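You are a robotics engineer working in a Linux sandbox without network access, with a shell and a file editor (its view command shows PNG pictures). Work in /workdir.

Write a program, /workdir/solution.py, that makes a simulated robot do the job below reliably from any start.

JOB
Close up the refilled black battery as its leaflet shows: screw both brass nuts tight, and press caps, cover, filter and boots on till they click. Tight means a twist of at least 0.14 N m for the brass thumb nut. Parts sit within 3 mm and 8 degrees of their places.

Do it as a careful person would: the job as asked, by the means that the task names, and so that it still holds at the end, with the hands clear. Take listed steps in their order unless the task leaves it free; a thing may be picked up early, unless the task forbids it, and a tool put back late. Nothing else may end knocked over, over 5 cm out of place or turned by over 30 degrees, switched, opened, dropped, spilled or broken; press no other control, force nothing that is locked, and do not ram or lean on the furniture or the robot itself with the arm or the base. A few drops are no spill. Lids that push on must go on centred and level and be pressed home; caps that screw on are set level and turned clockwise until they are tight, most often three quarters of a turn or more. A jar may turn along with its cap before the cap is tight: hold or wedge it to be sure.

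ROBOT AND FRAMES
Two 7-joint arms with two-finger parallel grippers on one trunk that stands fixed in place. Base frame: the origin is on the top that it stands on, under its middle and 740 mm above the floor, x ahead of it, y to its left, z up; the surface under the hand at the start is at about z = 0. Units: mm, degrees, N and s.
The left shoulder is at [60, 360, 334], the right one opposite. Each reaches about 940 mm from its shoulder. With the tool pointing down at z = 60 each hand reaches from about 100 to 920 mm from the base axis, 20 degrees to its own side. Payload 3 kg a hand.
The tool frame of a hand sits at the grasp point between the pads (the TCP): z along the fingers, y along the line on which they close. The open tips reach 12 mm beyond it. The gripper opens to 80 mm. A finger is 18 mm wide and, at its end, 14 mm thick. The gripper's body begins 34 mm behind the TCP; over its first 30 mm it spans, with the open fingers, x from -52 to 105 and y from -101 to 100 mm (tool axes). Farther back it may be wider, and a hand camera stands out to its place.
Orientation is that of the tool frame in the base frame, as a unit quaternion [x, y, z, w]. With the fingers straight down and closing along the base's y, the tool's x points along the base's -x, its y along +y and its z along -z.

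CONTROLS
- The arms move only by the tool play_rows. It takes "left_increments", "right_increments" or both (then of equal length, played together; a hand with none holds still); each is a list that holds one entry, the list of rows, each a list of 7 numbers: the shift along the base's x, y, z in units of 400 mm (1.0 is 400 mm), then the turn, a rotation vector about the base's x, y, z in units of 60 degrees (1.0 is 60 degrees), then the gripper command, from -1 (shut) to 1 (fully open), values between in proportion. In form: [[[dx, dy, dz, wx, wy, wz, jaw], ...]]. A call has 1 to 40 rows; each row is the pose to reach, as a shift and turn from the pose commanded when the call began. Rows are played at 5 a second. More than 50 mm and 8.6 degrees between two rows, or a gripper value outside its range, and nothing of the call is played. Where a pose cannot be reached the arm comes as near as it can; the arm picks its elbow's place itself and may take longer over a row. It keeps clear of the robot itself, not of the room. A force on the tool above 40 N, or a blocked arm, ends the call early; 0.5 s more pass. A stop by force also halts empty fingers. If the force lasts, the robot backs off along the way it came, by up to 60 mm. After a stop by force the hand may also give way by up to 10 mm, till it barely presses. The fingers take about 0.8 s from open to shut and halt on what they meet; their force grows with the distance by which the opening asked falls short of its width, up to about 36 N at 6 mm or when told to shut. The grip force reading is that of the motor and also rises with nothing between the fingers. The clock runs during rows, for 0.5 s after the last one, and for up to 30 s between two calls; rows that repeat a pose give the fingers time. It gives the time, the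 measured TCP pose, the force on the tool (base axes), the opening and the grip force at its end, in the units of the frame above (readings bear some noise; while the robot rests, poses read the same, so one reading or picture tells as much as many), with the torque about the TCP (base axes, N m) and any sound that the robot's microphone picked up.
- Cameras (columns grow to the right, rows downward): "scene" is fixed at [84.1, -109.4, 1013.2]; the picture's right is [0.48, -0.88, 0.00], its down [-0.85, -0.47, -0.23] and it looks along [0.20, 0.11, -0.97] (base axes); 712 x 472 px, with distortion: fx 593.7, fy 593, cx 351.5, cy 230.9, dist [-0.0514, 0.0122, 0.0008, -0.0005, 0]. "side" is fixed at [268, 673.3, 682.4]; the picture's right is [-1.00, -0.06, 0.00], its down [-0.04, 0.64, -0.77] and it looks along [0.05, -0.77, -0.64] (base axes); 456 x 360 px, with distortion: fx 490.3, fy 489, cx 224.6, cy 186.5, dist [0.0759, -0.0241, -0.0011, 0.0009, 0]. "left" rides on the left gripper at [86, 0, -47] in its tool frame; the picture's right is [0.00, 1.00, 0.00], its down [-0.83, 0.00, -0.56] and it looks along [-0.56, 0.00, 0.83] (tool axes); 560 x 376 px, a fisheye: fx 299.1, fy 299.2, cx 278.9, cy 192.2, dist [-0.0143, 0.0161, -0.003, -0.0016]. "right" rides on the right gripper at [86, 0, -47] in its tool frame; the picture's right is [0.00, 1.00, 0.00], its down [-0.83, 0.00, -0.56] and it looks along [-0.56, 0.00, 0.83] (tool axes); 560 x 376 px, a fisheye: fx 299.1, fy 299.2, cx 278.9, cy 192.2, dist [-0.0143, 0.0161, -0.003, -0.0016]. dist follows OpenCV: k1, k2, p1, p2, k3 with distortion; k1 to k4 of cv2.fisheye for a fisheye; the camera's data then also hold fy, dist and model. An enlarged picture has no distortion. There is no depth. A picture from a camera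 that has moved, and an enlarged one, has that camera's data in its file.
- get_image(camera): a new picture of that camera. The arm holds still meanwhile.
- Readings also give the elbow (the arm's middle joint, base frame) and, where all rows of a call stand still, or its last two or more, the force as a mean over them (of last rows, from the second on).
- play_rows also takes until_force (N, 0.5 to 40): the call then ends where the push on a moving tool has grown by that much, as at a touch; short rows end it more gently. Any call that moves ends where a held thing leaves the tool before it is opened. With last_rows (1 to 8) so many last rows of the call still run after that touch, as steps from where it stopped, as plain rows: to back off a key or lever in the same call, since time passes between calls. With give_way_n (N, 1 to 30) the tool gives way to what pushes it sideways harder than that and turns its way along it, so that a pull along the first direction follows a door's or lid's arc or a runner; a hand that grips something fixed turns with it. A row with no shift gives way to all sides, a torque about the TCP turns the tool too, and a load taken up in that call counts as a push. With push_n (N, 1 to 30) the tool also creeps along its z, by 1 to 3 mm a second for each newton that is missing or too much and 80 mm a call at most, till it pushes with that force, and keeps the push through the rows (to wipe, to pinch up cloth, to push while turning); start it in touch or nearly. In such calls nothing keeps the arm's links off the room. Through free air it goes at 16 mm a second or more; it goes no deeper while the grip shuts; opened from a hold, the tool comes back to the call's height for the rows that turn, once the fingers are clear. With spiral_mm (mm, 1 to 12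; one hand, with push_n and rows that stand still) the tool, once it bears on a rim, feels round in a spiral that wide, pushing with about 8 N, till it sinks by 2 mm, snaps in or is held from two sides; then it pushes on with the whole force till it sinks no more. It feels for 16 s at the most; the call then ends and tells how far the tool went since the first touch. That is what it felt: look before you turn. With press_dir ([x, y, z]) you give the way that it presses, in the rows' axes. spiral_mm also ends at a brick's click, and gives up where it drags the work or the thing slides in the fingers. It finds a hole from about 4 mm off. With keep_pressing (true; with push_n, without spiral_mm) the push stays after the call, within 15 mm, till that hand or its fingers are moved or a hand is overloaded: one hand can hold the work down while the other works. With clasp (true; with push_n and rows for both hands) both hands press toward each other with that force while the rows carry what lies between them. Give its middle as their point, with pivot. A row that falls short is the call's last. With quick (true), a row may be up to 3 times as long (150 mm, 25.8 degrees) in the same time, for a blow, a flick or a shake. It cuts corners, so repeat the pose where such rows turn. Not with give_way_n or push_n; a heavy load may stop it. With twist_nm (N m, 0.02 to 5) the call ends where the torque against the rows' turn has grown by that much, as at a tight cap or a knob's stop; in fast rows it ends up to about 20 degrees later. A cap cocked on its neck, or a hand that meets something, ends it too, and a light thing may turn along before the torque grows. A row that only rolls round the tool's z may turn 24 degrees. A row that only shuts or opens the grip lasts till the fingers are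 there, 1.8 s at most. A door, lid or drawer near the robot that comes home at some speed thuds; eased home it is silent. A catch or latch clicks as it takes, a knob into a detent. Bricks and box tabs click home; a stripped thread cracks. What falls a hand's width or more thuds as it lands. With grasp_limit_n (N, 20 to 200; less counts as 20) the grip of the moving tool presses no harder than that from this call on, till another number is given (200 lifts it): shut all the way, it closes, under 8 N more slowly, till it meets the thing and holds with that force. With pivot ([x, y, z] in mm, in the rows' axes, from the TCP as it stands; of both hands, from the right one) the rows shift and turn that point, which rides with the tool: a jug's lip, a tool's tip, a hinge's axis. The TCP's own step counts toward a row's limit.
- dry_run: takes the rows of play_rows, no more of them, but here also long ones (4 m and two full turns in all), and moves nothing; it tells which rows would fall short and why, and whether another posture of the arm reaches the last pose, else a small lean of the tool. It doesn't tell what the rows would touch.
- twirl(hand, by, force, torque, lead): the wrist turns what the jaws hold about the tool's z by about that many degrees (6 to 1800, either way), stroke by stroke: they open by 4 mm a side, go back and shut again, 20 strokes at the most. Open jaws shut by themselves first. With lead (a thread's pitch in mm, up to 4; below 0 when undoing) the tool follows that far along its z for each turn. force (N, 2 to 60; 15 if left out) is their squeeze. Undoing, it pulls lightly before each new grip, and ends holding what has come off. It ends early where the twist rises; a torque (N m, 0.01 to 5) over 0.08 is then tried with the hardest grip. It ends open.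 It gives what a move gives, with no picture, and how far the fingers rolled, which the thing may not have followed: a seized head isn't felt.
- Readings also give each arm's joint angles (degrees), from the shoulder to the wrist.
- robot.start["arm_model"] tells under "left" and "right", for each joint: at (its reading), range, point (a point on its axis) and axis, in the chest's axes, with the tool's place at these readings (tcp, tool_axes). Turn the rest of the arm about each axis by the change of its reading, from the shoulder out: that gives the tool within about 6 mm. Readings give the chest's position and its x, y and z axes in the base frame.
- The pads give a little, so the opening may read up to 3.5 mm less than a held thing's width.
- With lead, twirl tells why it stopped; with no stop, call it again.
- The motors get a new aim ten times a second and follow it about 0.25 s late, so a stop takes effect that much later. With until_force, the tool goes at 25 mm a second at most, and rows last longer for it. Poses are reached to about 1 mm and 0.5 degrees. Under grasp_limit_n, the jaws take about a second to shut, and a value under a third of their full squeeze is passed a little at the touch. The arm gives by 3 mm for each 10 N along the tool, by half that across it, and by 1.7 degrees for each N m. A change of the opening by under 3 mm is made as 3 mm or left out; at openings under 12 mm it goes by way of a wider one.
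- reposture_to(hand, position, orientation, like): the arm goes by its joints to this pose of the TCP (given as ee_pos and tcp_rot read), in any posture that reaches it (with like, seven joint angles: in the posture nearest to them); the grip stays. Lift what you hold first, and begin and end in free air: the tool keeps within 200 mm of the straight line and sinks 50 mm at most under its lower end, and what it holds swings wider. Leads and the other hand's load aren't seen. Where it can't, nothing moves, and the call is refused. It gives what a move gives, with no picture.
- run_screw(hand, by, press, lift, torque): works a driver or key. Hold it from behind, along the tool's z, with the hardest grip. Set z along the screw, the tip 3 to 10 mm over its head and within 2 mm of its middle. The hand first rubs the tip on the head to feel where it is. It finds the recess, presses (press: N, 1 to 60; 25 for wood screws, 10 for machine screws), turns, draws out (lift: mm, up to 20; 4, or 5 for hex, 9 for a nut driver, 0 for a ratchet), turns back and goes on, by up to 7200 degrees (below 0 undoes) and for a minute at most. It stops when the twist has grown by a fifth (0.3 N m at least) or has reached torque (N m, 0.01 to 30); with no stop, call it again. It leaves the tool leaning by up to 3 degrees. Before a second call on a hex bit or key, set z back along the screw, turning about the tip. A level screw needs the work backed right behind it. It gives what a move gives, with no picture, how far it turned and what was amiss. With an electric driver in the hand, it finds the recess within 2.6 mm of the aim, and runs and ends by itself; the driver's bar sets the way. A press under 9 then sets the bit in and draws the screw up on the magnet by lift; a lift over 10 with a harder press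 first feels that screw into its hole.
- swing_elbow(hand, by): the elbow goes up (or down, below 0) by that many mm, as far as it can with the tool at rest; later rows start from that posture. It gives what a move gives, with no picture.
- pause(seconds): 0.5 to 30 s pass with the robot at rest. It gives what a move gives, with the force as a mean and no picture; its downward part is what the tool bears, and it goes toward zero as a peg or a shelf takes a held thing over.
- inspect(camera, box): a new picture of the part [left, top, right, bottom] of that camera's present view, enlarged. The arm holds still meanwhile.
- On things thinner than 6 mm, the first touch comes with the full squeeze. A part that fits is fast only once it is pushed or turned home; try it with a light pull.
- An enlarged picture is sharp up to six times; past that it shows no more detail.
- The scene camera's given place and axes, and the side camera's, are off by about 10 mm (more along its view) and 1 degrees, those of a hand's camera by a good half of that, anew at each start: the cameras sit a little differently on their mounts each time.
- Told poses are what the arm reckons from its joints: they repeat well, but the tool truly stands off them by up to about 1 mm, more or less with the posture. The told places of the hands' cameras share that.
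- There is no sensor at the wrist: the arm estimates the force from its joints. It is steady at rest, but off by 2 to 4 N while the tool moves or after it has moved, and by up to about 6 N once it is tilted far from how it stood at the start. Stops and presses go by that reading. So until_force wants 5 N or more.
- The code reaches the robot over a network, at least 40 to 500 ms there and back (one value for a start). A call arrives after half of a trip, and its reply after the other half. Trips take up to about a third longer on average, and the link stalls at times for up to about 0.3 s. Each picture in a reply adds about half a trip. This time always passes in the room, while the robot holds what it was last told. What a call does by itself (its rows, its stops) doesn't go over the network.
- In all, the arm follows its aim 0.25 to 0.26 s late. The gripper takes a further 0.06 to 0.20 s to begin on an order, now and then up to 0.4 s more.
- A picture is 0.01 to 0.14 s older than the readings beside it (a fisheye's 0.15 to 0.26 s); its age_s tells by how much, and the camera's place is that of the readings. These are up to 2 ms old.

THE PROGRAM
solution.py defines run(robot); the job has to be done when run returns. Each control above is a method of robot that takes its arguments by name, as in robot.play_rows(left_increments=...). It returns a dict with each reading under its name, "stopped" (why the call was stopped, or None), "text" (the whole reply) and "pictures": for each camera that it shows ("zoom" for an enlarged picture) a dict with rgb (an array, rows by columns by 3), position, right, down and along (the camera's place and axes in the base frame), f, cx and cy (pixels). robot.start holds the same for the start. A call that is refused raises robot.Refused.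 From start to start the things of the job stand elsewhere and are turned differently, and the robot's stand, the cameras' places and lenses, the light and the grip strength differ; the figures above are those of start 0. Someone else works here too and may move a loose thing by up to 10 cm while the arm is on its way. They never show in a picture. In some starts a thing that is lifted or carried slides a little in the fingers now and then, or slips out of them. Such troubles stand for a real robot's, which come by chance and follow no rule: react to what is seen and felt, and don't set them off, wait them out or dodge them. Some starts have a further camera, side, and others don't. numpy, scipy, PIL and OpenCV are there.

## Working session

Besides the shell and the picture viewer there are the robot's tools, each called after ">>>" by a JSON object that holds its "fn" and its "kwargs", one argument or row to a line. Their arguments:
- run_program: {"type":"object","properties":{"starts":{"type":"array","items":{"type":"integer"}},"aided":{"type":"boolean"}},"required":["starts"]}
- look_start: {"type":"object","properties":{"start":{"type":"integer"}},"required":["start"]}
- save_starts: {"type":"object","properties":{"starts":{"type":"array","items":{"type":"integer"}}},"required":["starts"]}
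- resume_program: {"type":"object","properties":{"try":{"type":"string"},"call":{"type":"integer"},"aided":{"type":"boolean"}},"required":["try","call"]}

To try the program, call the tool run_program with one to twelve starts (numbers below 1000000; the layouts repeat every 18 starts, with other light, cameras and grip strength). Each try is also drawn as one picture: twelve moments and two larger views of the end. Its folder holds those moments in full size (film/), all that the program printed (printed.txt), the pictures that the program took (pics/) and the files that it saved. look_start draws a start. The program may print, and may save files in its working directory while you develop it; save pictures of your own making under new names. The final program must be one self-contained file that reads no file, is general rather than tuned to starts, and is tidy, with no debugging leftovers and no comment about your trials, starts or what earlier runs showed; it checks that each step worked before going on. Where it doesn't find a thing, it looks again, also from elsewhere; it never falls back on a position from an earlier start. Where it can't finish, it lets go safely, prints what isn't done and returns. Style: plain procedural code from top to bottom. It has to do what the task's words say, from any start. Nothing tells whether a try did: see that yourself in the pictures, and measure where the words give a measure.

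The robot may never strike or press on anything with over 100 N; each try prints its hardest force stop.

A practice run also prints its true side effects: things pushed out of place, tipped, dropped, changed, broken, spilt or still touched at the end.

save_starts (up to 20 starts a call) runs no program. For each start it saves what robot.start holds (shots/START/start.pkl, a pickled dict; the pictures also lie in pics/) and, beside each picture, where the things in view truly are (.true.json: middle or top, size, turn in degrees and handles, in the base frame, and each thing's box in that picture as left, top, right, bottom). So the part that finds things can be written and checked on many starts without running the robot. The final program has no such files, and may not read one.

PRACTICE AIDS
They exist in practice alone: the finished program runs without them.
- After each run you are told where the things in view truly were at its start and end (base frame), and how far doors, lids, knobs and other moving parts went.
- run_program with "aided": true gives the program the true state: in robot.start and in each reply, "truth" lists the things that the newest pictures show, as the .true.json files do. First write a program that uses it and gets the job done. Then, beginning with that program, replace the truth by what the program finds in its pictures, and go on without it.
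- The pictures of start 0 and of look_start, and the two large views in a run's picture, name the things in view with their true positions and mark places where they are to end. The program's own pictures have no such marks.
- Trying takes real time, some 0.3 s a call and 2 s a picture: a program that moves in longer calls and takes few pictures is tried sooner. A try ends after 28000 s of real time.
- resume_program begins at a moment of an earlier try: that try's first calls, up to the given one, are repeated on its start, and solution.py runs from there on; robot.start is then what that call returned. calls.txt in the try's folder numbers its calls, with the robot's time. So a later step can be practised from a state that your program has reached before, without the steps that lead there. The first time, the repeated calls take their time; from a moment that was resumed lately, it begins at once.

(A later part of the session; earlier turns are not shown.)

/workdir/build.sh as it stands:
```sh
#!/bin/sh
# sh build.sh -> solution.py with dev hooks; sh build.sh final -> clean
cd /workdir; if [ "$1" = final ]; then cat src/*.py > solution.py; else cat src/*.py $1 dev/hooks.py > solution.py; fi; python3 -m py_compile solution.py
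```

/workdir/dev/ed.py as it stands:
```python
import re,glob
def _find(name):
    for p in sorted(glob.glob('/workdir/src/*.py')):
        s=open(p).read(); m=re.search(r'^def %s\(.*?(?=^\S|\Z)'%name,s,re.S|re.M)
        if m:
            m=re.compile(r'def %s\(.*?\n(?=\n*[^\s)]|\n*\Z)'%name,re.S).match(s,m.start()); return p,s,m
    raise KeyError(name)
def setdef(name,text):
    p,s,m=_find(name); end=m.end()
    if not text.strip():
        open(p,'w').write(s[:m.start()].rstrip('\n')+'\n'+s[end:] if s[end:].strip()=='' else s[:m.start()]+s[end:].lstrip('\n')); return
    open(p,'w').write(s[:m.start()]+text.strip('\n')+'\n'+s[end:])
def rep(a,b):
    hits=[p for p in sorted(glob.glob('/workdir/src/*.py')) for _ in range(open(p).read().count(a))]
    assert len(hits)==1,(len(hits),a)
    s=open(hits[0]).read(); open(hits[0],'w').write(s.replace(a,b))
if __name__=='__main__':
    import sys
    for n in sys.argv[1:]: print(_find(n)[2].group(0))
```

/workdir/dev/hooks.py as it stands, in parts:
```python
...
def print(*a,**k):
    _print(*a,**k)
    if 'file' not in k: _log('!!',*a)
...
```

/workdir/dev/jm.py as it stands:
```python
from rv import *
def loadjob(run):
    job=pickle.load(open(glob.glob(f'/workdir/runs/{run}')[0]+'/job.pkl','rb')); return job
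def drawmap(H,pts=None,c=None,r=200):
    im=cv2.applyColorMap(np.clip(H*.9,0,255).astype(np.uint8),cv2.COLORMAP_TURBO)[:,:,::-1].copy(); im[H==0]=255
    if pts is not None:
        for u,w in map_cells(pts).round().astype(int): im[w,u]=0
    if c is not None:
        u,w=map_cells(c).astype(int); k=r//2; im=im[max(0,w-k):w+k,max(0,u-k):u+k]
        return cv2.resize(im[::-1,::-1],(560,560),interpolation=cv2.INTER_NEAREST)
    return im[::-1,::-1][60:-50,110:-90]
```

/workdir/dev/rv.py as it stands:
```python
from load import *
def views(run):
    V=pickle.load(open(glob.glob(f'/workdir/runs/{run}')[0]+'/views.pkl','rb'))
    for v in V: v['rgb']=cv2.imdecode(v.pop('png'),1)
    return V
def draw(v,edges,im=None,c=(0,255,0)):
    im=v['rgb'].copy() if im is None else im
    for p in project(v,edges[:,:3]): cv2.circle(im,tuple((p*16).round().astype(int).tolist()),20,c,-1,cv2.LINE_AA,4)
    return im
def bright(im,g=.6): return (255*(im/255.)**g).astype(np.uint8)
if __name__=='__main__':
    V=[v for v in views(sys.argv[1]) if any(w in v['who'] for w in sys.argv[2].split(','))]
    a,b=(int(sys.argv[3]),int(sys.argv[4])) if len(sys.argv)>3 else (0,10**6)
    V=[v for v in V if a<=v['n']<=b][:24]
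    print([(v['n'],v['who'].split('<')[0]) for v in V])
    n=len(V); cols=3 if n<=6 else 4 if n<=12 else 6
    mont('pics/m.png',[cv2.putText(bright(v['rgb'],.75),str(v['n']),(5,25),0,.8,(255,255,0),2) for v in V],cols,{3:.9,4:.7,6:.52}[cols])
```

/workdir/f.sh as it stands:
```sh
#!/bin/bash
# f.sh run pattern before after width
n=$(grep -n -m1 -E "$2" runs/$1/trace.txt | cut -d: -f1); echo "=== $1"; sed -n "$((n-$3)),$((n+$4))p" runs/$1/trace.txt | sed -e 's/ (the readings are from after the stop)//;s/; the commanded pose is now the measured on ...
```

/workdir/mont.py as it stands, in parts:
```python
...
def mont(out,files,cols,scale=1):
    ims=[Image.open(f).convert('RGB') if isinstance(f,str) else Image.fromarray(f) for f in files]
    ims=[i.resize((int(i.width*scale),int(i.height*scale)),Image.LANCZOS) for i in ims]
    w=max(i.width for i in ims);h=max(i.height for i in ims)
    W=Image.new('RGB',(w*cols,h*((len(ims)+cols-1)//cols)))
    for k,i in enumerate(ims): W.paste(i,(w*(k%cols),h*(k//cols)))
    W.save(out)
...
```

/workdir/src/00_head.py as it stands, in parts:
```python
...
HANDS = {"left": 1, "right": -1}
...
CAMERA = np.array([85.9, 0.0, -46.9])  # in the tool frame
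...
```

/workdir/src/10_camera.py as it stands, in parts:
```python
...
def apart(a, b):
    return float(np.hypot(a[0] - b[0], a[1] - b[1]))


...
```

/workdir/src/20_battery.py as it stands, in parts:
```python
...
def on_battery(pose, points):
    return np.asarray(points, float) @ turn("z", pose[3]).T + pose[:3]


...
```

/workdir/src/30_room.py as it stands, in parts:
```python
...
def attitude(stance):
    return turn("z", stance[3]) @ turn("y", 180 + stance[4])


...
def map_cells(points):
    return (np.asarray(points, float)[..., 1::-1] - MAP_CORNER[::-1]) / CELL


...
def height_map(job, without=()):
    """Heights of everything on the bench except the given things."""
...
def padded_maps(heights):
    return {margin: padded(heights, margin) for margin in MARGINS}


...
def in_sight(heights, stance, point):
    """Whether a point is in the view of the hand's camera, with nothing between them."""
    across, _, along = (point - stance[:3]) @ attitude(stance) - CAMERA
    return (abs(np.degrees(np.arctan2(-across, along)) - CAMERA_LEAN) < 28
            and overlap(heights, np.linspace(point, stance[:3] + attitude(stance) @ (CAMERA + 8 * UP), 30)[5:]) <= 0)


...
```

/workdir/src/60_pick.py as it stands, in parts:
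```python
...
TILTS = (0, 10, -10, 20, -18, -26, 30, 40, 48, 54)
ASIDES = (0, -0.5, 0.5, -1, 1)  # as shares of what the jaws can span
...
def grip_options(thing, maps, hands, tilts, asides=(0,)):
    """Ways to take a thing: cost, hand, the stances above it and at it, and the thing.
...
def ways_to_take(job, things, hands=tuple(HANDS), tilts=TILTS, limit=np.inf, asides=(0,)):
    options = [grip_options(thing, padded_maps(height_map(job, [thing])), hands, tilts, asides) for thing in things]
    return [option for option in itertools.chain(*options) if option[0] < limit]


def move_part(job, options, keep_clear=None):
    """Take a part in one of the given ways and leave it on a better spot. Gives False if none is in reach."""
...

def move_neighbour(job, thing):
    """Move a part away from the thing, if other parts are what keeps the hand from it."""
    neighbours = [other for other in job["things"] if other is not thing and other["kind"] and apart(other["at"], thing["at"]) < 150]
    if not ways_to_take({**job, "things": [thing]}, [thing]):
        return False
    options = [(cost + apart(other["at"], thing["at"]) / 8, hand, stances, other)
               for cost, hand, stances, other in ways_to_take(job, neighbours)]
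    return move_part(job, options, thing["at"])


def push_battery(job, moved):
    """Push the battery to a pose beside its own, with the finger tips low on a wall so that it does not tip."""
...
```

```bash
cd /workdir/dev && cat > t13.py <<'E'
from jm import *
job=loadjob('027_start42')
print([(t['kind'],t['at'].round().tolist(),t.get('lean')) for t in job['things']], job['battery'],len(job['fitted']))
V=pickle.load(open('/workdir/runs/027_start42/views.pkl','rb'))
for v in V[-3:]:
    print([(t['kind'],t['at'].round().tolist(),t.get('lean')) for t in v['things'] if apart(t['at'],(466,65))<60])
print([ (t['name'],t.get('middle') or t.get('top')) for t in (V[-1]['truth'] or [])][:30])
cap={'kind':'cap','at':np.array([466.,65]),'score':1,'round':0,'lean':180}
job['things']=[t for t in job['things'] if apart(t['at'],cap['at'])>10]+[cap]
H=height_map(job,[]); c=map_cells(cap['at']).astype(int); r=130
H=np.pad(H,r)[c[1]:c[1]+2*r,c[0]:c[0]+2*r]
im=cv2.applyColorMap(np.clip(H*1.2,0,255).astype(np.uint8),cv2.COLORMAP_TURBO)[...,::-1].copy()
mont('/workdir/pics/m.png',[np.ascontiguousarray(im[::-1,::-1])],1,2.0)
P=job['battery'].copy()
nut=min([t for t in job['things'] if t['kind']=='nut'],key=lambda t:apart(t['at'],cap['at']))
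for d in((0,0),(0,45),(0,-45),(45,0),(-45,0)):
    job['battery']=np.r_[on_battery(P,(*d,0)),P[3]]; print(d,job['battery'].round())
    for t in (cap,nut):
        for name,j in(('all',job),('alone',{**job,'things':[t]})):
            o=sorted(ways_to_take(j,[t],asides=ASIDES),key=lambda o:o[0]); print('   ',t['kind'],name,len(o),[(round(c),h[0],*s[1][3:].round().astype(int).tolist(),round(apart(s[1],t['at']))) for c,h,s,_ in o[:5]])
E
python3 t13.py
```

```text
[('nut', [463.0, 89.0], None), ('black boot', [226.0, -27.0], None), ('red boot', [171.0, -3.0], None), ('spacer', [220.0, 105.0], None), ('filter', [147.0, -129.0], None), ('nut', [236.0, -168.0], None), ('spacer', [415.0, -157.0], 0), ('cover', [401.0, 219.0], None)] [323.71  10.55  -0.14  93.94] 5
[('nut', [463.0, 89.0], None)]
[('nut', [463.0, 89.0], None)]
[('nut', [463.0, 89.0], None)]
[('refilled battery', None), ('terminal spacer', None), ('terminal spacer', None), ('rubber valve cap', None), ('rubber valve cap', None), ('rubber valve cap', None), ('rubber valve cap', None), ('rubber valve cap', None), ('rubber valve cap', None), ('long valve cover', None), ('white vent filter', None), ('brass thumb nut', None), ('brass thumb nut', None), ('red terminal boot', None), ('black terminal boot', None), ('leaflet', None)]
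(0, 0) [324.  11.  -0.  94.]
    cap all 0 []
    cap alone 143 [(1, 'l', -12, -26, 29), (2, 'r', -12, -26, 29), (5, 'l', -156, 30, 1), (5, 'l', -162, 30, 1), (5, 'r', 174, 30, 1)]
    nut all 18 [(15, 'r', 174, 20, 27), (15, 'l', -168, 20, 27), (15, 'r', 180, 20, 27), (15, 'l', -174, 20, 27), (15, 'r', 186, 20, 27)]
    nut alone 226 [(3, 'l', -24, -10, 0), (3, 'r', -24, -10, 0), (3, 'l', -18, 0, 0), (4, 'r', -18, 0, 0), (5, 'l', -30, -10, 0)]
(0, 45) [279.   7.  -0.  94.]
    cap all 0 []
    cap alone 658 [(-11, 'r', 6, -26, 1), (-11, 'l', 6, -26, 1), (-10, 'r', 24, -26, 1), (-10, 'l', -12, -26, 1), (-10, 'r', 18, -26, 1)]
    nut all 90 [(8, 'l', -42, -26, 13), (9, 'r', 138, 30, 13), (9, 'r', 144, 30, 13), (10, 'r', -42, -26, 13), (11, 'l', -216, 30, 13)]
    nut alone 785 [(3, 'l', -24, -10, 0), (3, 'l', -18, -10, 0), (3, 'l', -12, -10, 0), (3, 'l', -6, -10, 0), (3, 'r', 18, -10, 0)]
(0, -45) [369.  14.  -0.  94.]
    cap all 0 []
    cap alone 0 []
    nut all 0 []
    nut alone 6 [(8, 'l', -6, -10, 27), (8, 'r', -6, -10, 27), (13, 'l', 0, 0, 26), (13, 'r', 0, 0, 26), (14, 'l', 0, -10, 27)]
(45, 0) [321.  55.  -0.  94.]
    cap all 0 []
    cap alone 136 [(5, 'r', 168, 30, 1), (5, 'l', -162, 30, 1), (5, 'r', 174, 30, 1), (5, 'l', -168, 30, 1), (5, 'r', 180, 30, 1)]
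    nut all 18 [(15, 'r', 174, 20, 27), (15, 'l', -168, 20, 27), (15, 'r', 180, 20, 27), (15, 'l', -174, 20, 27), (15, 'r', 186, 20, 27)]
    nut alone 150 [(5, 'l', -156, 30, 1), (5, 'r', 180, 30, 1), (5, 'r', 186, 30, 1), (5, 'l', -174, 30, 1), (5, 'l', -180, 30, 1)]
(-45, 0) [327. -34.  -0.  94.]
    cap all 0 []
    cap alone 247 [(-10, 'l', -12, -26, 1), (-10, 'r', -12, -26, 1), (-8, 'l', 0, -26, 14), (-8, 'r', 0, -26, 14), (-8, 'l', -18, -26, 1)]
    nut all 26 [(13, 'l', -6, 0, 26), (13, 'r', -6, 0, 26), (14, 'l', -6, -10, 27), (14, 'r', -6, -10, 27), (15, 'l', -6, -18, 27)]
    nut alone 416 [(3, 'l', -24, -10, 0), (3, 'l', -18, -10, 0), (3, 'l', -12, -10, 0), (3, 'l', -6, -10, 0), (3, 'l', 0, -10, 0)]
```

View /workdir/pics/m.png

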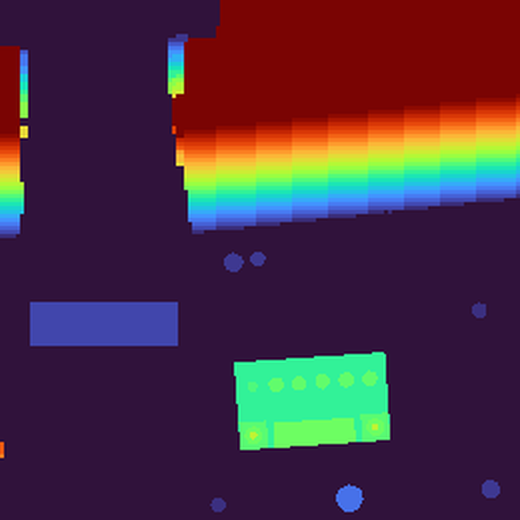

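```bash
cd /workdir/dev && cat > /tmp/e.py <<'E'
import sys; sys.path.insert(0,'/workdir/dev')
from ed import *
setdef('move_neighbour','''
def move_neighbour(job, thing):
    """Move a part away from the thing, if other parts are what keeps the hand from it."""
    def in_the_way(others):
        return grip_options(thing, padded_maps(height_map(job, [thing, *others])), HANDS, TILTS, ASIDES)

    near = [other for other in job["things"] if other is not thing and other["kind"] and apart(other["at"], thing["at"]) < 150]
    near.sort(key=lambda other: apart(other["at"], thing["at"]))
    blockers = ([other for other in near if in_the_way([other])] or near) if in_the_way(near) else []
    return any(move_part(job, ways_to_take(job, [other], asides=ASIDES), thing["at"]) for other in blockers)
''')
rep('''    across, _, along = (point - stance[:3]) @ attitude(stance) - CAMERA''','''    across, _, along = (np.array(point) - stance[:3]) @ attitude(stance) - CAMERA''')
E
python3 /tmp/e.py; cd ..; sh build.sh; echo ok
```

```text
ok
```

>>> {"fn": "run_program", "kwargs": {
  "starts": [42,48,36,41,43,47,50,51,53],
  "aided": true
}}

```text
start 42: the program ran to its end; ended at 1550 s after 766 calls; force stops 0; side effects: none; picture: runs/028_start42/film.png
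truly, at the start (base frame, mm): refilled battery middle [323.0, 9.0, 58.0], turned 94.0 degrees; terminal spacer middle [220.0, 103.0, 5.0], turned -75.0 degrees; terminal spacer middle [414.0, 48.0, 5.0], turned -156.0 degrees; rubber valve cap middle [185.0, -53.0, 6.0], turned -152.0 degrees; rubber valve cap middle [258.0, 188.0, 6.0], turned -165.0 degrees; rubber valve cap middle [414.0, -19.0, 6.0], turned -170.0 degrees; rubber valve cap middle [349.0, -125.0, 6.0], turned 113.0 degrees; rubber valve cap middle [260.0, 229.0, 6.0], turned -25.0 degrees; rubber valve cap middle [226.0, 184.0, 6.0], turned 84.0 degrees; long valve cover middle [405.0, 200.0, 7.0], turned -98.0 degrees; white vent filter middle [146.0, -130.0, 9.0], turned -132.0 degrees; brass thumb nut middle [462.0, 88.0, 6.0], turned -145.0 degrees; brass thumb nut middle [235.0, -168.0, 6.0], turned 104.0 degrees; red terminal boot middle [171.0, -4.0, 15.0], turned 0.0 degrees; black terminal boot middle [226.0, -28.0, 15.0], turned 165.0 degrees; plate pack middle [371.0, -316.0, 60.0], turned -90.0 degrees
truly, at the end (base frame, mm): refilled battery middle [321.0, 9.0, 58.0], turned 94.0 degrees; terminal spacer middle [296.0, -54.0, 98.0], turned -55.0 degrees; terminal spacer middle [286.0, 68.0, 98.0], turned 139.0 degrees; rubber valve cap middle [339.0, 22.0, 86.0], turned -117.0 degrees; rubber valve cap middle [342.0, -24.0, 86.0], turned 145.0 degrees; rubber valve cap middle [337.0, 46.0, 86.0], turned -145.0 degrees; rubber valve cap middle [340.0, -1.0, 86.0], turned 125.0 degrees; rubber valve cap middle [335.0, 69.0, 86.0], turned 115.0 degrees; rubber valve cap middle [344.0, -48.0, 86.0], turned 18.0 degrees; long valve cover middle [340.0, 11.0, 87.0], turned -85.0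 degrees; white vent filter middle [290.0, 7.0, 95.0], turned -171.0 degrees; brass thumb nut middle [286.0, 68.0, 108.0], turned 123.0 degrees; brass thumb nut middle [295.0, -54.0, 108.0], turned 80.0 degrees; red terminal boot middle [295.0, -54.0, 105.0], turned -67.0 degrees; black terminal boot middle [286.0, 68.0, 105.0], turned 131.0 degrees
cap: the cap slipped out of the fingers
cap: the cap slipped out of the fingers
black boot: the black boot slipped out of the fingers
The battery is closed up.

start 48: the program ran to its end; ended at 1266 s after 712 calls; force stops 1, the hardest at 72 N; side effects: none; picture: runs/028_start48/film.png
truly, at the start (base frame, mm): refilled battery middle [296.0, -20.0, 58.0], turned -92.0 degrees; terminal spacer middle [217.0, 36.0, 5.0], turned -63.0 degrees; terminal spacer middle [245.0, -139.0, 5.0], turned -81.0 degrees; rubber valve cap middle [371.0, 47.0, 6.0], turned 111.0 degrees; rubber valve cap middle [464.0, -14.0, 6.0], turned 165.0 degrees; rubber valve cap middle [214.0, -55.0, 6.0], turned -36.0 degrees; rubber valve cap middle [445.0, 79.0, 6.0], turned -21.0 degrees; rubber valve cap middle [311.0, 268.0, 6.0], turned -144.0 degrees; rubber valve cap middle [212.0, 261.0, 6.0], turned -29.0 degrees; long valve cover middle [293.0, 168.0, 7.0], turned -135.0 degrees; white vent filter middle [446.0, -203.0, 9.0], turned 153.0 degrees; brass thumb nut middle [372.0, -9.0, 6.0], turned -65.0 degrees; brass thumb nut middle [426.0, -21.0, 6.0], turned 35.0 degrees; red terminal boot middle [412.0, 162.0, 15.0], turned 41.0 degrees; black terminal boot middle [182.0, 139.0, 15.0], turned 38.0 degrees; leaflet middle [600.0, -103.0, 133.0], turned -94.0 degrees
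truly, at the end (base frame, mm): refilled battery middle [297.0, -20.0, 58.0], turned -91.0 degrees; terminal spacer middle [325.0, -82.0, 98.0], turned -32.0 degrees; terminal spacer middle [328.0, 41.0, 98.0], turned -95.0 degrees; rubber valve cap middle [277.0, -55.0, 86.0], turned 50.0 degrees; rubber valve cap middle [279.0, 16.0, 86.0], turned -116.0 degrees; rubber valve cap middle [276.0, -78.0, 86.0], turned -80.0 degrees; rubber valve cap middle [279.0, 39.0, 86.0], turned 80.0 degrees; rubber valve cap middle [278.0, -8.0, 86.0], turned -169.0 degrees; rubber valve cap middle [277.0, -31.0, 86.0], turned 47.0 degrees; long valve cover middle [278.0, -20.0, 87.0], turned -91.0 degrees; white vent filter middle [328.0, -21.0, 95.0], turned 135.0 degrees; brass thumb nut middle [325.0, -82.0, 108.0], turned -25.0 degrees; brass thumb nut middle [328.0, 40.0, 108.0], turned 64.0 degrees; red terminal boot middle [328.0, 40.0, 105.0], turned 18.0 degrees; black terminal boot middle [325.0, -82.0, 105.0], turned 15.0 degrees
The battery is closed up.

start 36: the program ran to its end; ended at 1558 s after 753 calls; force stops 0; side effects: none; picture: runs/028_start36/film.png
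truly, at the start (base frame, mm): refilled battery middle [305.0, 13.0, 58.0], turned 96.0 degrees; terminal spacer middle [248.0, -257.0, 5.0], turned -154.0 degrees; terminal spacer middle [325.0, -209.0, 5.0], turned -71.0 degrees; rubber valve cap middle [385.0, 208.0, 6.0], turned 132.0 degrees; rubber valve cap middle [204.0, 106.0, 6.0], turned -94.0 degrees; rubber valve cap middle [209.0, 1.0, 6.0], turned 18.0 degrees; rubber valve cap middle [216.0, 46.0, 6.0], turned 117.0 degrees; rubber valve cap middle [171.0, 117.0, 6.0], turned -31.0 degrees; rubber valve cap middle [159.0, 184.0, 6.0], turned -177.0 degrees; long valve cover middle [413.0, 69.0, 7.0], turned -100.0 degrees; white vent filter middle [110.0, 26.0, 9.0], turned -26.0 degrees; brass thumb nut middle [284.0, 141.0, 6.0], turned 70.0 degrees; brass thumb nut middle [359.0, -166.0, 6.0], turned -42.0 degrees; red terminal boot middle [171.0, 50.0, 15.0], turned 145.0 degrees; black terminal boot middle [349.0, -257.0, 15.0], turned -1.0 degrees; leaflet middle [582.0, 510.0, 133.0], turned -90.0 degrees
truly, at the end (base frame, mm): refilled battery middle [302.0, 15.0, 58.0], turned 96.0 degrees; terminal spacer middle [266.0, 73.0, 98.0], turned 137.0 degrees; terminal spacer middle [278.0, -50.0, 98.0], turned -82.0 degrees; rubber valve cap middle [325.0, -18.0, 86.0], turned 119.0 degrees; rubber valve cap middle [320.0, 28.0, 86.0], turned 173.0 degrees; rubber valve cap middle [317.0, 52.0, 86.0], turned 3.0 degrees; rubber valve cap middle [315.0, 75.0, 86.0], turned 134.0 degrees; rubber valve cap middle [322.0, 5.0, 86.0], turned -55.0 degrees; rubber valve cap middle [327.0, -42.0, 86.0], turned 156.0 degrees; long valve cover middle [321.0, 17.0, 87.0], turned -84.0 degrees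; white vent filter middle [271.0, 11.0, 95.0], turned -63.0 degrees; brass thumb nut middle [266.0, 72.0, 108.0], turned 59.0 degrees; brass thumb nut middle [279.0, -49.0, 108.0], turned -51.0 degrees; red terminal boot middle [279.0, -49.0, 105.0], turned 77.0 degrees; black terminal boot middle [266.0, 72.0, 105.0], turned 55.0 degrees
cap: the cap is no longer where it was seen
The battery is closed up.

start 41: the program ran to its end; ended at 1165 s after 624 calls; force stops 0; side effects: none; picture: runs/028_start41/film.png
truly, at the start (base frame, mm): refilled battery middle [344.0, -103.0, 58.0], turned -1.0 degrees; terminal spacer middle [321.0, -319.0, 5.0], turned 10.0 degrees; terminal spacer middle [236.0, -38.0, 5.0], turned -133.0 degrees; rubber valve cap middle [289.0, 164.0, 6.0], turned -91.0 degrees; rubber valve cap middle [100.0, -98.0, 6.0], turned 177.0 degrees; rubber valve cap middle [311.0, 115.0, 6.0], turned -110.0 degrees; rubber valve cap middle [280.0, -217.0, 6.0], turned -90.0 degrees; rubber valve cap middle [114.0, -9.0, 6.0], turned 120.0 degrees; rubber valve cap middle [121.0, -56.0, 6.0], turned -161.0 degrees; long valve cover middle [401.0, 71.0, 7.0], turned -107.0 degrees; white vent filter middle [295.0, -254.0, 9.0], turned -36.0 degrees; brass thumb nut middle [245.0, -312.0, 6.0], turned 5.0 degrees; brass thumb nut middle [420.0, -312.0, 6.0], turned -57.0 degrees; red terminal boot middle [53.0, -148.0, 15.0], turned -148.0 degrees; black terminal boot middle [373.0, -207.0, 15.0], turned 43.0 degrees; plate pack middle [371.0, -416.0, 60.0], turned -90.0 degrees
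truly, at the end (base frame, mm): refilled battery middle [343.0, -102.0, 58.0], turned -1.0 degrees; terminal spacer middle [283.0, -71.0, 98.0], turned -91.0 degrees; terminal spacer middle [405.0, -73.0, 98.0], turned -60.0 degrees; rubber valve cap middle [331.0, -121.0, 86.0], turned -46.0 degrees; rubber valve cap middle [355.0, -121.0, 86.0], turned -98.0 degrees; rubber valve cap middle [284.0, -120.0, 86.0], turned -38.0 degrees; rubber valve cap middle [402.0, -122.0, 86.0], turned 163.0 degrees; rubber valve cap middle [308.0, -120.0, 86.0], turned 152.0 degrees; rubber valve cap middle [378.0, -122.0, 86.0], turned -177.0 degrees; long valve cover middle [343.0, -121.0, 87.0], turned 179.0 degrees; white vent filter middle [344.0, -71.0, 95.0], turned -8.0 degrees; brass thumb nut middle [405.0, -73.0, 108.0], turned 158.0 degrees; brass thumb nut middle [283.0, -71.0, 108.0], turned -114.0 degrees; red terminal boot middle [283.0, -71.0, 105.0], turned 157.0 degrees; black terminal boot middle [405.0, -73.0, 105.0], turned -68.0 degrees
cap: the cap is no longer where it was seen
cap: the arm fell short of its aim
The battery is closed up.

start 43: the program ran to its end; ended at 1155 s after 620 calls; force stops 0; side effects: none; picture: runs/028_start43/film.png
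truly, at the start (base frame, mm): refilled battery middle [170.0, 28.0, 58.0], turned -24.0 degrees; terminal spacer middle [133.0, 134.0, 5.0], turned -17.0 degrees; terminal spacer middle [265.0, -196.0, 5.0], turned -15.0 degrees; rubber valve cap middle [397.0, -68.0, 6.0], turned -90.0 degrees; rubber valve cap middle [220.0, 271.0, 6.0], turned -47.0 degrees; rubber valve cap middle [61.0, 175.0, 6.0], turned -20.0 degrees; rubber valve cap middle [304.0, 201.0, 6.0], turned 53.0 degrees; rubber valve cap middle [327.0, 28.0, 6.0], turned 138.0 degrees; rubber valve cap middle [331.0, -23.0, 6.0], turned 64.0 degrees; long valve cover middle [407.0, 229.0, 7.0], turned -110.0 degrees; white vent filter middle [186.0, -111.0, 9.0], turned -123.0 degrees; brass thumb nut middle [470.0, -202.0, 6.0], turned -23.0 degrees; brass thumb nut middle [328.0, 159.0, 6.0], turned 34.0 degrees; red terminal boot middle [343.0, -129.0, 15.0], turned -88.0 degrees; black terminal boot middle [289.0, -141.0, 15.0], turned 150.0 degrees; leaflet middle [621.0, 46.0, 133.0], turned -89.0 degrees
truly, at the end (base frame, mm): refilled battery middle [169.0, 29.0, 58.0], turned -25.0 degrees; terminal spacer middle [238.0, 31.0, 98.0], turned -154.0 degrees; terminal spacer middle [127.0, 81.0, 98.0], turned 146.0 degrees; rubber valve cap middle [108.0, 36.0, 86.0], turned -18.0 degrees; rubber valve cap middle [215.0, -13.0, 86.0], turned -83.0 degrees; rubber valve cap middle [194.0, -3.0, 86.0], turned 59.0 degrees; rubber valve cap middle [130.0, 26.0, 86.0], turned 95.0 degrees; rubber valve cap middle [172.0, 6.0, 86.0], turned 153.0 degrees; rubber valve cap middle [151.0, 16.0, 86.0], turned 96.0 degrees; long valve cover middle [162.0, 11.0, 87.0], turned -24.0 degrees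; white vent filter middle [182.0, 57.0, 95.0], turned -156.0 degrees; brass thumb nut middle [237.0, 30.0, 108.0], turned 66.0 degrees; brass thumb nut middle [126.0, 81.0, 108.0], turned 31.0 degrees; red terminal boot middle [126.0, 81.0, 105.0], turned -44.0 degrees; black terminal boot middle [237.0, 30.0, 105.0], turned 113.0 degrees
The battery is closed up.

start 47: the program ran to its end; ended at 1378 s after 711 calls; force stops 0; side effects: none; picture: runs/028_start47/film.png
truly, at the start (base frame, mm): refilled battery middle [333.0, -64.0, 58.0], turned 178.0 degrees; terminal spacer middle [202.0, -110.0, 5.0], turned 178.0 degrees; terminal spacer middle [510.0, -245.0, 5.0], turned -74.0 degrees; rubber valve cap middle [261.0, -155.0, 6.0], turned 108.0 degrees; rubber valve cap middle [196.0, 9.0, 6.0], turned -175.0 degrees; rubber valve cap middle [119.0, -97.0, 6.0], turned -86.0 degrees; rubber valve cap middle [146.0, 253.0, 6.0], turned 98.0 degrees; rubber valve cap middle [220.0, 192.0, 6.0], turned 63.0 degrees; rubber valve cap middle [180.0, 145.0, 6.0], turned 6.0 degrees; long valve cover middle [394.0, 73.0, 7.0], turned -180.0 degrees; white vent filter middle [252.0, 145.0, 9.0], turned -164.0 degrees; brass thumb nut middle [265.0, 63.0, 6.0], turned -118.0 degrees; brass thumb nut middle [88.0, -45.0, 6.0], turned 69.0 degrees; red terminal boot middle [436.0, 137.0, 15.0], turned 43.0 degrees; black terminal boot middle [208.0, -155.0, 15.0], turned -147.0 degrees; plate pack middle [371.0, -316.0, 60.0], turned -90.0 degrees
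truly, at the end (base frame, mm): refilled battery middle [331.0, -64.0, 58.0], turned 177.0 degrees; terminal spacer middle [391.0, -97.0, 98.0], turned 96.0 degrees; terminal spacer middle [269.0, -91.0, 98.0], turned -18.0 degrees; rubber valve cap middle [297.0, -43.0, 86.0], turned -110.0 degrees; rubber valve cap middle [344.0, -46.0, 86.0], turned 79.0 degrees; rubber valve cap middle [321.0, -45.0, 86.0], turned -78.0 degrees; rubber valve cap middle [274.0, -42.0, 86.0], turned -164.0 degrees; rubber valve cap middle [391.0, -48.0, 86.0], turned -106.0 degrees; rubber valve cap middle [368.0, -47.0, 86.0], turned -118.0 degrees; long valve cover middle [332.0, -45.0, 87.0], turned 177.0 degrees; white vent filter middle [330.0, -95.0, 96.0], turned 179.0 degrees; brass thumb nut middle [391.0, -97.0, 108.0], turned 155.0 degrees; brass thumb nut middle [269.0, -91.0, 108.0], turned 54.0 degrees; red terminal boot middle [391.0, -97.0, 105.0], turned -8.0 degrees; black terminal boot middle [269.0, -91.0, 105.0], turned -112.0 degrees
cap: the cap is no longer where it was seen
black boot: the fingers did not close on the black boot
red boot: the fingers did not close on the red boot
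The battery is closed up.

start 50: the program ran to its end; ended at 1323 s after 736 calls; force stops 0; side effects: none; picture: runs/028_start50/film.png
truly, at the start (base frame, mm): refilled battery middle [298.0, -20.0, 58.0], turned -90.0 degrees; terminal spacer middle [219.0, 86.0, 5.0], turned 131.0 degrees; terminal spacer middle [399.0, -193.0, 5.0], turned -58.0 degrees; rubber valve cap middle [269.0, 165.0, 6.0], turned 148.0 degrees; rubber valve cap middle [235.0, 239.0, 6.0], turned -2.0 degrees; rubber valve cap middle [408.0, 26.0, 6.0], turned 53.0 degrees; rubber valve cap middle [218.0, 131.0, 6.0], turned -122.0 degrees; rubber valve cap middle [249.0, -143.0, 6.0], turned -48.0 degrees; rubber valve cap middle [435.0, 171.0, 6.0], turned 19.0 degrees; long valve cover middle [365.0, 206.0, 7.0], turned 77.0 degrees; white vent filter middle [168.0, -90.0, 9.0], turned 133.0 degrees; brass thumb nut middle [385.0, 99.0, 6.0], turned -145.0 degrees; brass thumb nut middle [189.0, -175.0, 6.0], turned 137.0 degrees; red terminal boot middle [295.0, -180.0, 15.0], turned 78.0 degrees; black terminal boot middle [418.0, -137.0, 15.0], turned -4.0 degrees; leaflet middle [602.0, -21.0, 133.0], turned -89.0 degrees
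truly, at the end (base frame, mm): refilled battery middle [297.0, -20.0, 58.0], turned -89.0 degrees; terminal spacer middle [328.0, -80.0, 98.0], turned 134.0 degrees; terminal spacer middle [326.0, 41.0, 98.0], turned -58.0 degrees; rubber valve cap middle [278.0, 15.0, 86.0], turned 102.0 degrees; rubber valve cap middle [278.0, 39.0, 86.0], turned -25.0 degrees; rubber valve cap middle [279.0, -55.0, 86.0], turned -17.0 degrees; rubber valve cap middle [278.0, -8.0, 86.0], turned -116.0 degrees; rubber valve cap middle [279.0, -79.0, 86.0], turned 12.0 degrees; rubber valve cap middle [278.0, -32.0, 86.0], turned 85.0 degrees; long valve cover middle [278.0, -20.0, 87.0], turned 91.0 degrees; white vent filter middle [328.0, -20.0, 95.0], turned 128.0 degrees; brass thumb nut middle [328.0, -81.0, 108.0], turned 142.0 degrees; brass thumb nut middle [327.0, 41.0, 108.0], turned 26.0 degrees; red terminal boot middle [327.0, 41.0, 105.0], turned 146.0 degrees; black terminal boot middle [328.0, -81.0, 105.0], turned -165.0 degrees
nut: the nut slipped out of the fingers
nut: the nut slipped out of the fingers
The battery is closed up.

start 51: the program ran to its end; ended at 1368 s after 767 calls; force stops 0; side effects: none; picture: runs/028_start51/film.png
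truly, at the start (base frame, mm): refilled battery middle [136.0, 115.0, 58.0], turned 16.0 degrees; terminal spacer middle [421.0, -191.0, 5.0], turned -91.0 degrees; terminal spacer middle [239.0, -321.0, 5.0], turned -45.0 degrees; rubber valve cap middle [474.0, -46.0, 6.0], turned 66.0 degrees; rubber valve cap middle [245.0, -265.0, 6.0], turned -5.0 degrees; rubber valve cap middle [465.0, -162.0, 6.0], turned -15.0 degrees; rubber valve cap middle [379.0, -232.0, 6.0], turned -168.0 degrees; rubber valve cap middle [273.0, 85.0, 6.0], turned 23.0 degrees; rubber valve cap middle [180.0, 6.0, 6.0], turned -149.0 degrees; long valve cover middle [374.0, 131.0, 7.0], turned -64.0 degrees; white vent filter middle [255.0, -127.0, 9.0], turned 49.0 degrees; brass thumb nut middle [88.0, -97.0, 6.0], turned -127.0 degrees; brass thumb nut middle [311.0, -332.0, 6.0], turned 37.0 degrees; red terminal boot middle [355.0, -53.0, 15.0], turned 12.0 degrees; black terminal boot middle [425.0, -233.0, 15.0], turned -139.0 degrees; plate pack middle [371.0, -416.0, 60.0], turned -90.0 degrees
truly, at the end (base frame, mm): refilled battery middle [135.0, 115.0, 58.0], turned 16.0 degrees; terminal spacer middle [68.0, 127.0, 98.0], turned -26.0 degrees; terminal spacer middle [184.0, 161.0, 98.0], turned -80.0 degrees; rubber valve cap middle [129.0, 94.0, 86.0], turned 67.0 degrees; rubber valve cap middle [197.0, 114.0, 86.0], turned -47.0 degrees; rubber valve cap middle [107.0, 87.0, 86.0], turned 161.0 degrees; rubber valve cap middle [174.0, 107.0, 86.0], turned -175.0 degrees; rubber valve cap middle [152.0, 100.0, 86.0], turned 97.0 degrees; rubber valve cap middle [84.0, 80.0, 86.0], turned -62.0 degrees; long valve cover middle [140.0, 97.0, 87.0], turned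 16.0 degrees; white vent filter middle [126.0, 145.0, 95.0], turned 44.0 degrees; brass thumb nut middle [68.0, 127.0, 108.0], turned -20.0 degrees; brass thumb nut middle [185.0, 161.0, 108.0], turned -3.0 degrees; red terminal boot middle [68.0, 127.0, 105.0], turned 79.0 degrees; black terminal boot middle [185.0, 161.0, 105.0], turned -148.0 degrees
cap: the cap slipped out of the fingers
The battery is closed up.

start 53: the program ran to its end; ended at 1408 s after 768 calls; force stops 0; side effects: none; picture: runs/028_start53/film.png
truly, at the start (base frame, mm): refilled battery middle [274.0, -56.0, 58.0], turned 98.0 degrees; terminal spacer middle [390.0, -122.0, 5.0], turned -24.0 degrees; terminal spacer middle [432.0, -242.0, 5.0], turned 137.0 degrees; rubber valve cap middle [168.0, 148.0, 6.0], turned 142.0 degrees; rubber valve cap middle [216.0, 96.0, 6.0], turned 134.0 degrees; rubber valve cap middle [267.0, 238.0, 6.0], turned 150.0 degrees; rubber valve cap middle [215.0, 225.0, 6.0], turned 6.0 degrees; rubber valve cap middle [148.0, 4.0, 6.0], turned 18.0 degrees; rubber valve cap middle [194.0, -144.0, 6.0], turned 137.0 degrees; long valve cover middle [370.0, 184.0, 7.0], turned -79.0 degrees; white vent filter middle [316.0, -250.0, 9.0], turned 79.0 degrees; brass thumb nut middle [366.0, -84.0, 6.0], turned -3.0 degrees; brass thumb nut middle [394.0, -238.0, 6.0], turned -174.0 degrees; red terminal boot middle [323.0, -202.0, 15.0], turned -145.0 degrees; black terminal boot middle [94.0, -46.0, 15.0], turned -138.0 degrees; leaflet middle [604.0, 64.0, 133.0], turned -86.0 degrees
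truly, at the end (base frame, mm): refilled battery middle [272.0, -56.0, 58.0], turned 98.0 degrees; terminal spacer middle [251.0, -120.0, 98.0], turned 43.0 degrees; terminal spacer middle [235.0, 0.0, 98.0], turned 70.0 degrees; rubber valve cap middle [289.0, -42.0, 86.0], turned 110.0 degrees; rubber valve cap middle [296.0, -88.0, 86.0], turned 151.0 degrees; rubber valve cap middle [293.0, -65.0, 86.0], turned 166.0 degrees; rubber valve cap middle [286.0, -18.0, 86.0], turned -6.0 degrees; rubber valve cap middle [299.0, -111.0, 86.0], turned -13.0 degrees; rubber valve cap middle [283.0, 5.0, 86.0], turned 173.0 degrees; long valve cover middle [291.0, -53.0, 87.0], turned -82.0 degrees; white vent filter middle [242.0, -60.0, 95.0], turned 102.0 degrees; brass thumb nut middle [234.0, 0.0, 108.0], turned -114.0 degrees; brass thumb nut middle [251.0, -120.0, 108.0], turned -132.0 degrees; red terminal boot middle [251.0, -120.0, 105.0], turned -151.0 degrees; black terminal boot middle [234.0, 0.0, 105.0], turned -143.0 degrees
black boot: the arm fell short of its aim
The battery is closed up.
```

```bash
cd /workdir && ./f.sh 028_start48 "passed its limit" 12 8 220; ./f.sh 028_start47 "did not close on the black" 8 12 170;  ./f.sh 028_start47 "did not close on the red" 4 2 170
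```

```text
=== 028_start48
  chose (1.4,'right',[277.0,-20.0,100.0,88.0,0.0],[17,-8,42,155,10,31,-38])
309 508.1 sight_battery<bring_in  r [231.1,-17.9,174.8] F [-1.4,0.5,-1.3] w 43.3 35.2  
  battery [295.73 -20.04   0.27 268.26] 0.92 208
311 509.9 bring_in  r [276.9,-19.1,174.5] F [-1.9,1.5,-0.8] w 43.3 34.7  
312 512.8 bring_in  r [276.9,-19.5,131.3] F [-1.3,0.8,-0.1] w 43.3 34.8  
   measure_hold<bring_in [-0. -0. -0.] 0.77
   measure_hold<bring_in [-0. -0. -0.] 0.77
   measure_hold<bring_in [-0. -0. -0.] 0.77
314 515.0 bring_in  r [276.4,-19.1,117.6] F [-0.6,0.7,0.7] w 43.3 34.5  
315 519.4 bring_in  r [276.8,-19.1,100.1] F [-3.5,-1.5,11.2] w 43.3 35.6  
316 520.5 bring_in  r [276.8,-19.2,97.3] F [-1.3,-0.4,0.9] w 43.3 35.1  heard: snap | stopped in row 3: TOUCH
317 521.9 set_on  r [276.8,-19.2,97.3] F [-1.2,1.7,-2.2] w 43.4 21.6  
318 526.1 press  r [276.9,-18.3,92.7] F [-2.2,0.6,1.4] w 43.7 19.9  stopped in row 19: LIMIT 72 N
319 527.1 let_go  r [277.0,-18.3,92.6] F [-1.8,0.3,0.6] w 47.8 0.0  
321 528.5   r [276.8,-17.3,149.8] F [-1.1,0.7,-1.0] w 47.6 0.0  
== STEP cover True 7
323 534.3 take_posture<park  r [439.8,-399.0,400.2] F [-0.7,1.0,-1.3] w 47.6 0.0  
324 537.4 take_posture<park reposture_to r [505.8,-480.5,706.1] F [-1.4,0.7,0.1] w 47.6 0.1  
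325 540.4 take_posture<limber reposture_to l [439.9,400.4,400.2] F [3.8,0.4,0.0] w 0.0 27.0  
327 545.8 fetch  l [444.7,-203.9,92.0] F [2.2,0.0,-2.0] w 0.0 27.2  
  chose (1.7,'left',[445.0,-203.0,22.0,6.0,0.0],[35,44,24,95,-23,46,75])
=== 028_start47
  chose (0.2,'left',[208.0,-156.0,26.0,-90.0,0.0],[43,25,30,129,-23,32,0])
630 1226.8 pick_up  l [208.0,-156.0,95.5] F [-1.8,-1.6,1.9] w 35.2 0.1  
  sight black boot [ 208.3 -155.1] 0.82
632 1231.0 lower<pick_up  l [207.8,-155.2,34.7] F [-0.7,-0.3,0.8] w 35.2 0.1  
633 1232.8 lower<pick_up  l [208.5,-155.2,26.5] F [0.0,0.5,2.3] w 35.2 0.1  
  sight black boot [ 208.3 -155.6] 0.91
635 1234.5 pick_up  l [208.8,-155.1,25.6] F [-0.1,0.7,2.5] w 22.0 0.1  stopped in row 2: the held thing left the tool
636 1235.9 pick_up  l [208.7,-155.3,25.4] F [-0.2,0.6,2.6] w 35.5 0.1  
!! black boot: the fingers did not close on the black boot
638 1238.1 recover  l [208.4,-154.6,169.7] F [0.8,-0.8,0.9] w 35.5 0.1  
640 1243.5 look_down<look_again  l [251.6,-158.5,332.6] F [-0.5,-1.0,1.5] w 35.5 0.1  
  chose (1.7,'left',[251.0,-158.0,333.0,-4.0,34.0],[34,13,29,104,22,84,52])
641 1245.1 look_down<look_again  l [251.6,-158.5,332.5] F [-0.5,-0.9,1.6] w 80.0 0.1  
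  battery [331.89 -64.77   1.86 178.44] 0.97 78
646 1255.3 fetch  l [214.5,-155.0,148.4] F [1.0,-0.3,0.0] w 80.0 0.0  
647 1257.7 fetch  l [209.4,-154.5,95.9] F [1.3,-0.5,0.2] w 80.0 0.0  
  chose (0.4,'left',[209.0,-154.0,26.0,-180.0,0.0],[28,30,44,128,-36,35,-81])
648 1259.2 pick_up  l [209.4,-154.5,95.8] F [1.3,-0.5,0.2] w 35.2 0.1  
  sight black boot [ 208.2 -154.7] 0.93
650 1265.3 lower<pick_up  l [208.6,-154.8,34.3] F [0.2,0.5,0.1] w 35.2 0.0  
651 1267.1 lower<pick_up  l [208.5,-154.5,25.8] F [0.3,0.6,1.2] w 35.2 0.0  
=== 028_start47
674 1308.5 lower<pick_up  l [436.9,137.3,26.0] F [0.6,-1.1,1.2] w 35.5 0.1  
  sight red boot [436.7 137.5] 1.0
676 1310.3 pick_up  l [437.0,137.1,26.2] F [0.8,-0.8,1.0] w 22.2 0.1  stopped in row 2: the held thing left the tool
677 1311.4 pick_up  l [436.9,137.1,26.0] F [1.0,-0.9,1.1] w 35.5 0.1  
!! red boot: the fingers did not close on the red boot
679 1313.6 recover  l [436.8,136.4,170.3] F [1.7,-0.4,0.8] w 35.5 0.0  
681 1316.7 look_down<look_again  l [477.6,123.7,333.3] F [0.5,0.7,0.0] w 35.5 0.0  
```

```bash
cd /workdir && grep -H "passed its limit" runs/02[1-8]*/trace.txt | sed -e 's/ (the readings are from after the stop)//;s/; the commanded pose is now the measured one//;s/runs.//;s/.trace.txt//;s/the force on the tool passed its limit at/LIMIT/;s/Tz [-0-9.]* //' | cut -c1-170; echo; for r in runs/02[478]*; do echo -n "$(basename $r) "; grep -B9 "== STEP cover" $r/trace.txt | grep -E " (press|bring_in|press_on_top|press<[a-z_]*) " | tail -2 | sed -e 's/ (the readings.*//;s/Tz [-0-9.]* //' | awk '{printf "%s z%s Fz%s %s | ", $3,$7,$11, (index($0,"snap")?"SNAP":"")}'; echo; done
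```

```text
021_start18:392 687.3 press<set_on  l [322.9, 13.9, 98.0] F [0.3, 0.6, 3.4] w 43.2 32.6  heard: snap | stopped in row 11 (left hand): LIMIT 78 N
027_start40:173 254.2 press<press_on_top  r [240.1, -37.8, 103.8] F [0.2, 1.4, 0.8] w 0.0 0.0  heard: snap | stopped in row 4 (right hand): LIMIT 40 N
027_start48:282 446.6 move_part<fetch  l [211.9, -56.8, 94.9] F [2.2, 2.7, -0.1] w 80.0 0.0  stopped in row 6 (left hand): LIMIT 102 N
027_start48:!! cap: stopped in row 6 (left hand): LIMIT 102 N
028_start48:318 526.1 press<set_on  r [276.9, -18.3, 92.7] F [-2.2, 0.6, 1.4] w 43.7 19.9  stopped in row 19 (right hand): LIMIT 72 N

024_start19 press<set_on z97.5] Fz2.0] SNAP | 
024_start20 press<set_on z97.8] Fz0.9] SNAP | 
024_start21 press<set_on z96.9] Fz0.7]  | 
024_start26 
024_start31 press<set_on z98.2] Fz1.2] SNAP | 
024_start34 press<set_on z97.8] Fz2.0] SNAP | 
024_start44 press<set_on z94.3] Fz24.6] SNAP | 
027_start26 press<set_on z98.3] Fz22.2] SNAP | 
027_start31 press<set_on z98.0] Fz25.2] SNAP | 
027_start40 press<set_on z97.9] Fz0.4] SNAP | 
027_start42 
027_start45 press<set_on z98.0] Fz2.6] SNAP | 
027_start46 press<set_on z98.0] Fz1.0] SNAP | 
027_start48 press<set_on z98.0] Fz-1.4] SNAP | 
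027_start49 press<set_on z97.8] Fz1.4] SNAP | 
028_start36 press<set_on z97.8] Fz-0.4] SNAP | 
028_start41 press<set_on z97.8] Fz25.2] SNAP | 
028_start42 press<set_on z97.9] Fz1.4] SNAP | 
028_start43 press<set_on z97.8] Fz-0.1] SNAP | 
028_start47 press<set_on z97.7] Fz24.6] SNAP | 
028_start48 press<set_on z92.7] Fz1.4]  | 
028_start50 press<set_on z97.9] Fz1.6] SNAP | 
028_start51 press<set_on z98.2] Fz0.3]  | 
028_start53 press<set_on z97.6] Fz1.2] SNAP | 
```

```bash
cd /workdir && for r in runs/02[478]*; do echo -n "$(basename $r) "; grep -A1 -E "sight (black|red) boot" $r/trace.txt | grep -E "pick_up .* w 2[0-5]" | sed -e 's/.* w //' | awk '{printf "%s/%s%s  ",$1,$2,(index($0,"left the")?"L":"")}'; echo; done | column -c 200
```

```text
bash: column: command not found
```

```bash
cd /workdir && for r in runs/02[478]*; do echo -n "$(basename $r) "; grep -A1 -E "sight (black|red) boot" $r/trace.txt | grep -E "pick_up .* w 2[0-5]" | sed -e 's/.* w //' | awk '{printf "%s/%s%s  ",$1,$2,(index($0,"left the")?"L":"")}'; echo; done | paste - - ; for r in 024_start21 024_start44 028_start51 028_start41 028_start42; do echo $r; grep -B7 "== STEP cover" runs/$r/trace.txt | sed -e 's/ (the readings are from after the stop)//;s/; the commanded pose is now the measured one//;s/Tz [-0-9.]* //' | cut -c1-170 | head -6; done
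```

```text
024_start19 	024_start20 
024_start21 	024_start26 
024_start31 	024_start34 
024_start44 	027_start26 
027_start31 	027_start40 
027_start42 	027_start45 
027_start46 	027_start48 
027_start49 	028_start36 
028_start41 	028_start42 
028_start43 	028_start47 
028_start48 	028_start50 
028_start51 	028_start53 
024_start21
330 535.8 bring_in<set_on  r [232.7, -37.8, 116.7] F [1.4, -0.3, 2.9] w 43.2 39.7  
331 540.2 bring_in<set_on  r [232.4, -37.4, 98.7] F [0.1, 0.3, 7.0] w 43.2 39.9  
332 541.5 bring_in<set_on  r [231.6, -38.0, 97.6] F [3.7, 4.4, -3.9] w 43.2 39.7  heard: snap | stopped in row 3 (right hand): TOUCH
333 542.6 set_on  r [231.7, -38.0, 97.5] F [1.8, 2.5, 0.3] w 43.5 20.7  
334 545.4 press<set_on  r [231.8, -37.8, 96.9] F [0.7, 2.1, 0.7] w 43.5 20.9  stopped in row 11 (right hand): TOUCH
335 546.6 let_go<set_on  r [231.9, -37.8, 96.9] F [1.3, 2.0, 1.5] w 47.6 0.1  
024_start44
484 745.5 bring_in<set_on  r [39.3, 168.7, 117.5] F [-1.5, -3.5, 3.0] w 43.2 35.6  
485 749.9 bring_in<set_on  r [39.2, 169.1, 98.6] F [-0.2, 0.9, 5.6] w 43.2 35.9  
486 751.1 bring_in<set_on  r [39.1, 169.2, 98.5] F [1.1, -0.4, 9.5] w 43.2 35.6  
487 752.0 set_on  r [39.1, 169.4, 98.5] F [0.6, 0.2, 8.9] w 43.4 22.4  
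488 756.2 press<set_on  r [39.7, 169.4, 94.3] F [2.0, -7.6, 24.6] w 43.7 20.4  heard: snap
489 758.1 let_go<set_on  r [39.7, 169.4, 94.4] F [-1.7, 0.0, 1.7] w 47.5 0.1  
028_start51
334 567.6 bring_in<set_on  r [141.9, 96.3, 118.4] F [-0.2, -0.4, 0.4] w 43.1 36.2  
335 572.0 bring_in<set_on  r [141.9, 96.8, 99.6] F [0.0, -0.7, 3.1] w 43.1 35.5  
336 573.2 bring_in<set_on  r [141.8, 97.2, 99.5] F [-0.1, -1.7, 7.0] w 43.1 35.6  
337 574.2 set_on  r [141.6, 97.3, 99.5] F [0.0, -2.8, 7.8] w 43.3 22.2  
338 577.5 press<set_on  r [141.5, 96.8, 98.2] F [-0.1, -1.2, 0.3] w 43.3 22.5  stopped in row 14 (right hand): TOUCH
339 579.1 let_go<set_on  r [141.6, 96.8, 98.1] F [-1.9, -0.3, -0.2] w 47.3 0.1  heard: snap
028_start41
280 473.7 bring_in<set_on  l [343.3, -122.6, 118.3] F [0.1, -1.5, -0.4] w 43.1 35.2  
281 478.2 bring_in<set_on  l [343.7, -122.8, 99.2] F [0.3, -0.9, 2.1] w 43.1 34.9  
282 479.5 bring_in<set_on  l [343.7, -122.7, 99.2] F [0.3, -0.9, 2.1] w 43.1 35.2  
283 480.6 set_on  l [343.5, -122.3, 99.1] F [-0.5, -0.6, 2.9] w 43.3 21.9  
284 484.9 press<set_on  l [343.5, -122.3, 97.8] F [-6.0, 8.4, 25.2] w 43.3 21.2  heard: snap
285 486.8 let_go<set_on  l [343.4, -122.2, 97.8] F [-0.7, -1.5, 1.1] w 47.3 0.1  
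028_start42
394 779.5 bring_in<set_on  l [341.7, 10.2, 117.7] F [0.9, 0.2, 0.4] w 43.2 33.2  
395 784.1 bring_in<set_on  l [341.8, 10.1, 98.9] F [-1.2, 0.5, 3.3] w 43.2 34.0  
396 785.5 bring_in<set_on  l [341.8, 10.3, 98.8] F [-0.9, -0.6, 4.8] w 43.2 33.4  
397 786.8 set_on  l [341.9, 10.1, 98.8] F [-1.3, 0.7, 5.3] w 43.2 21.3  
398 790.5 press<set_on  l [342.0, 10.6, 97.9] F [0.1, 0.7, 1.4] w 43.2 20.7  heard: snap | stopped in row 14 (left hand): TOUCH
399 792.1 let_go<set_on  l [342.0, 10.6, 97.8] F [0.8, 1.6, 0.5] w 47.3 0.1  
```

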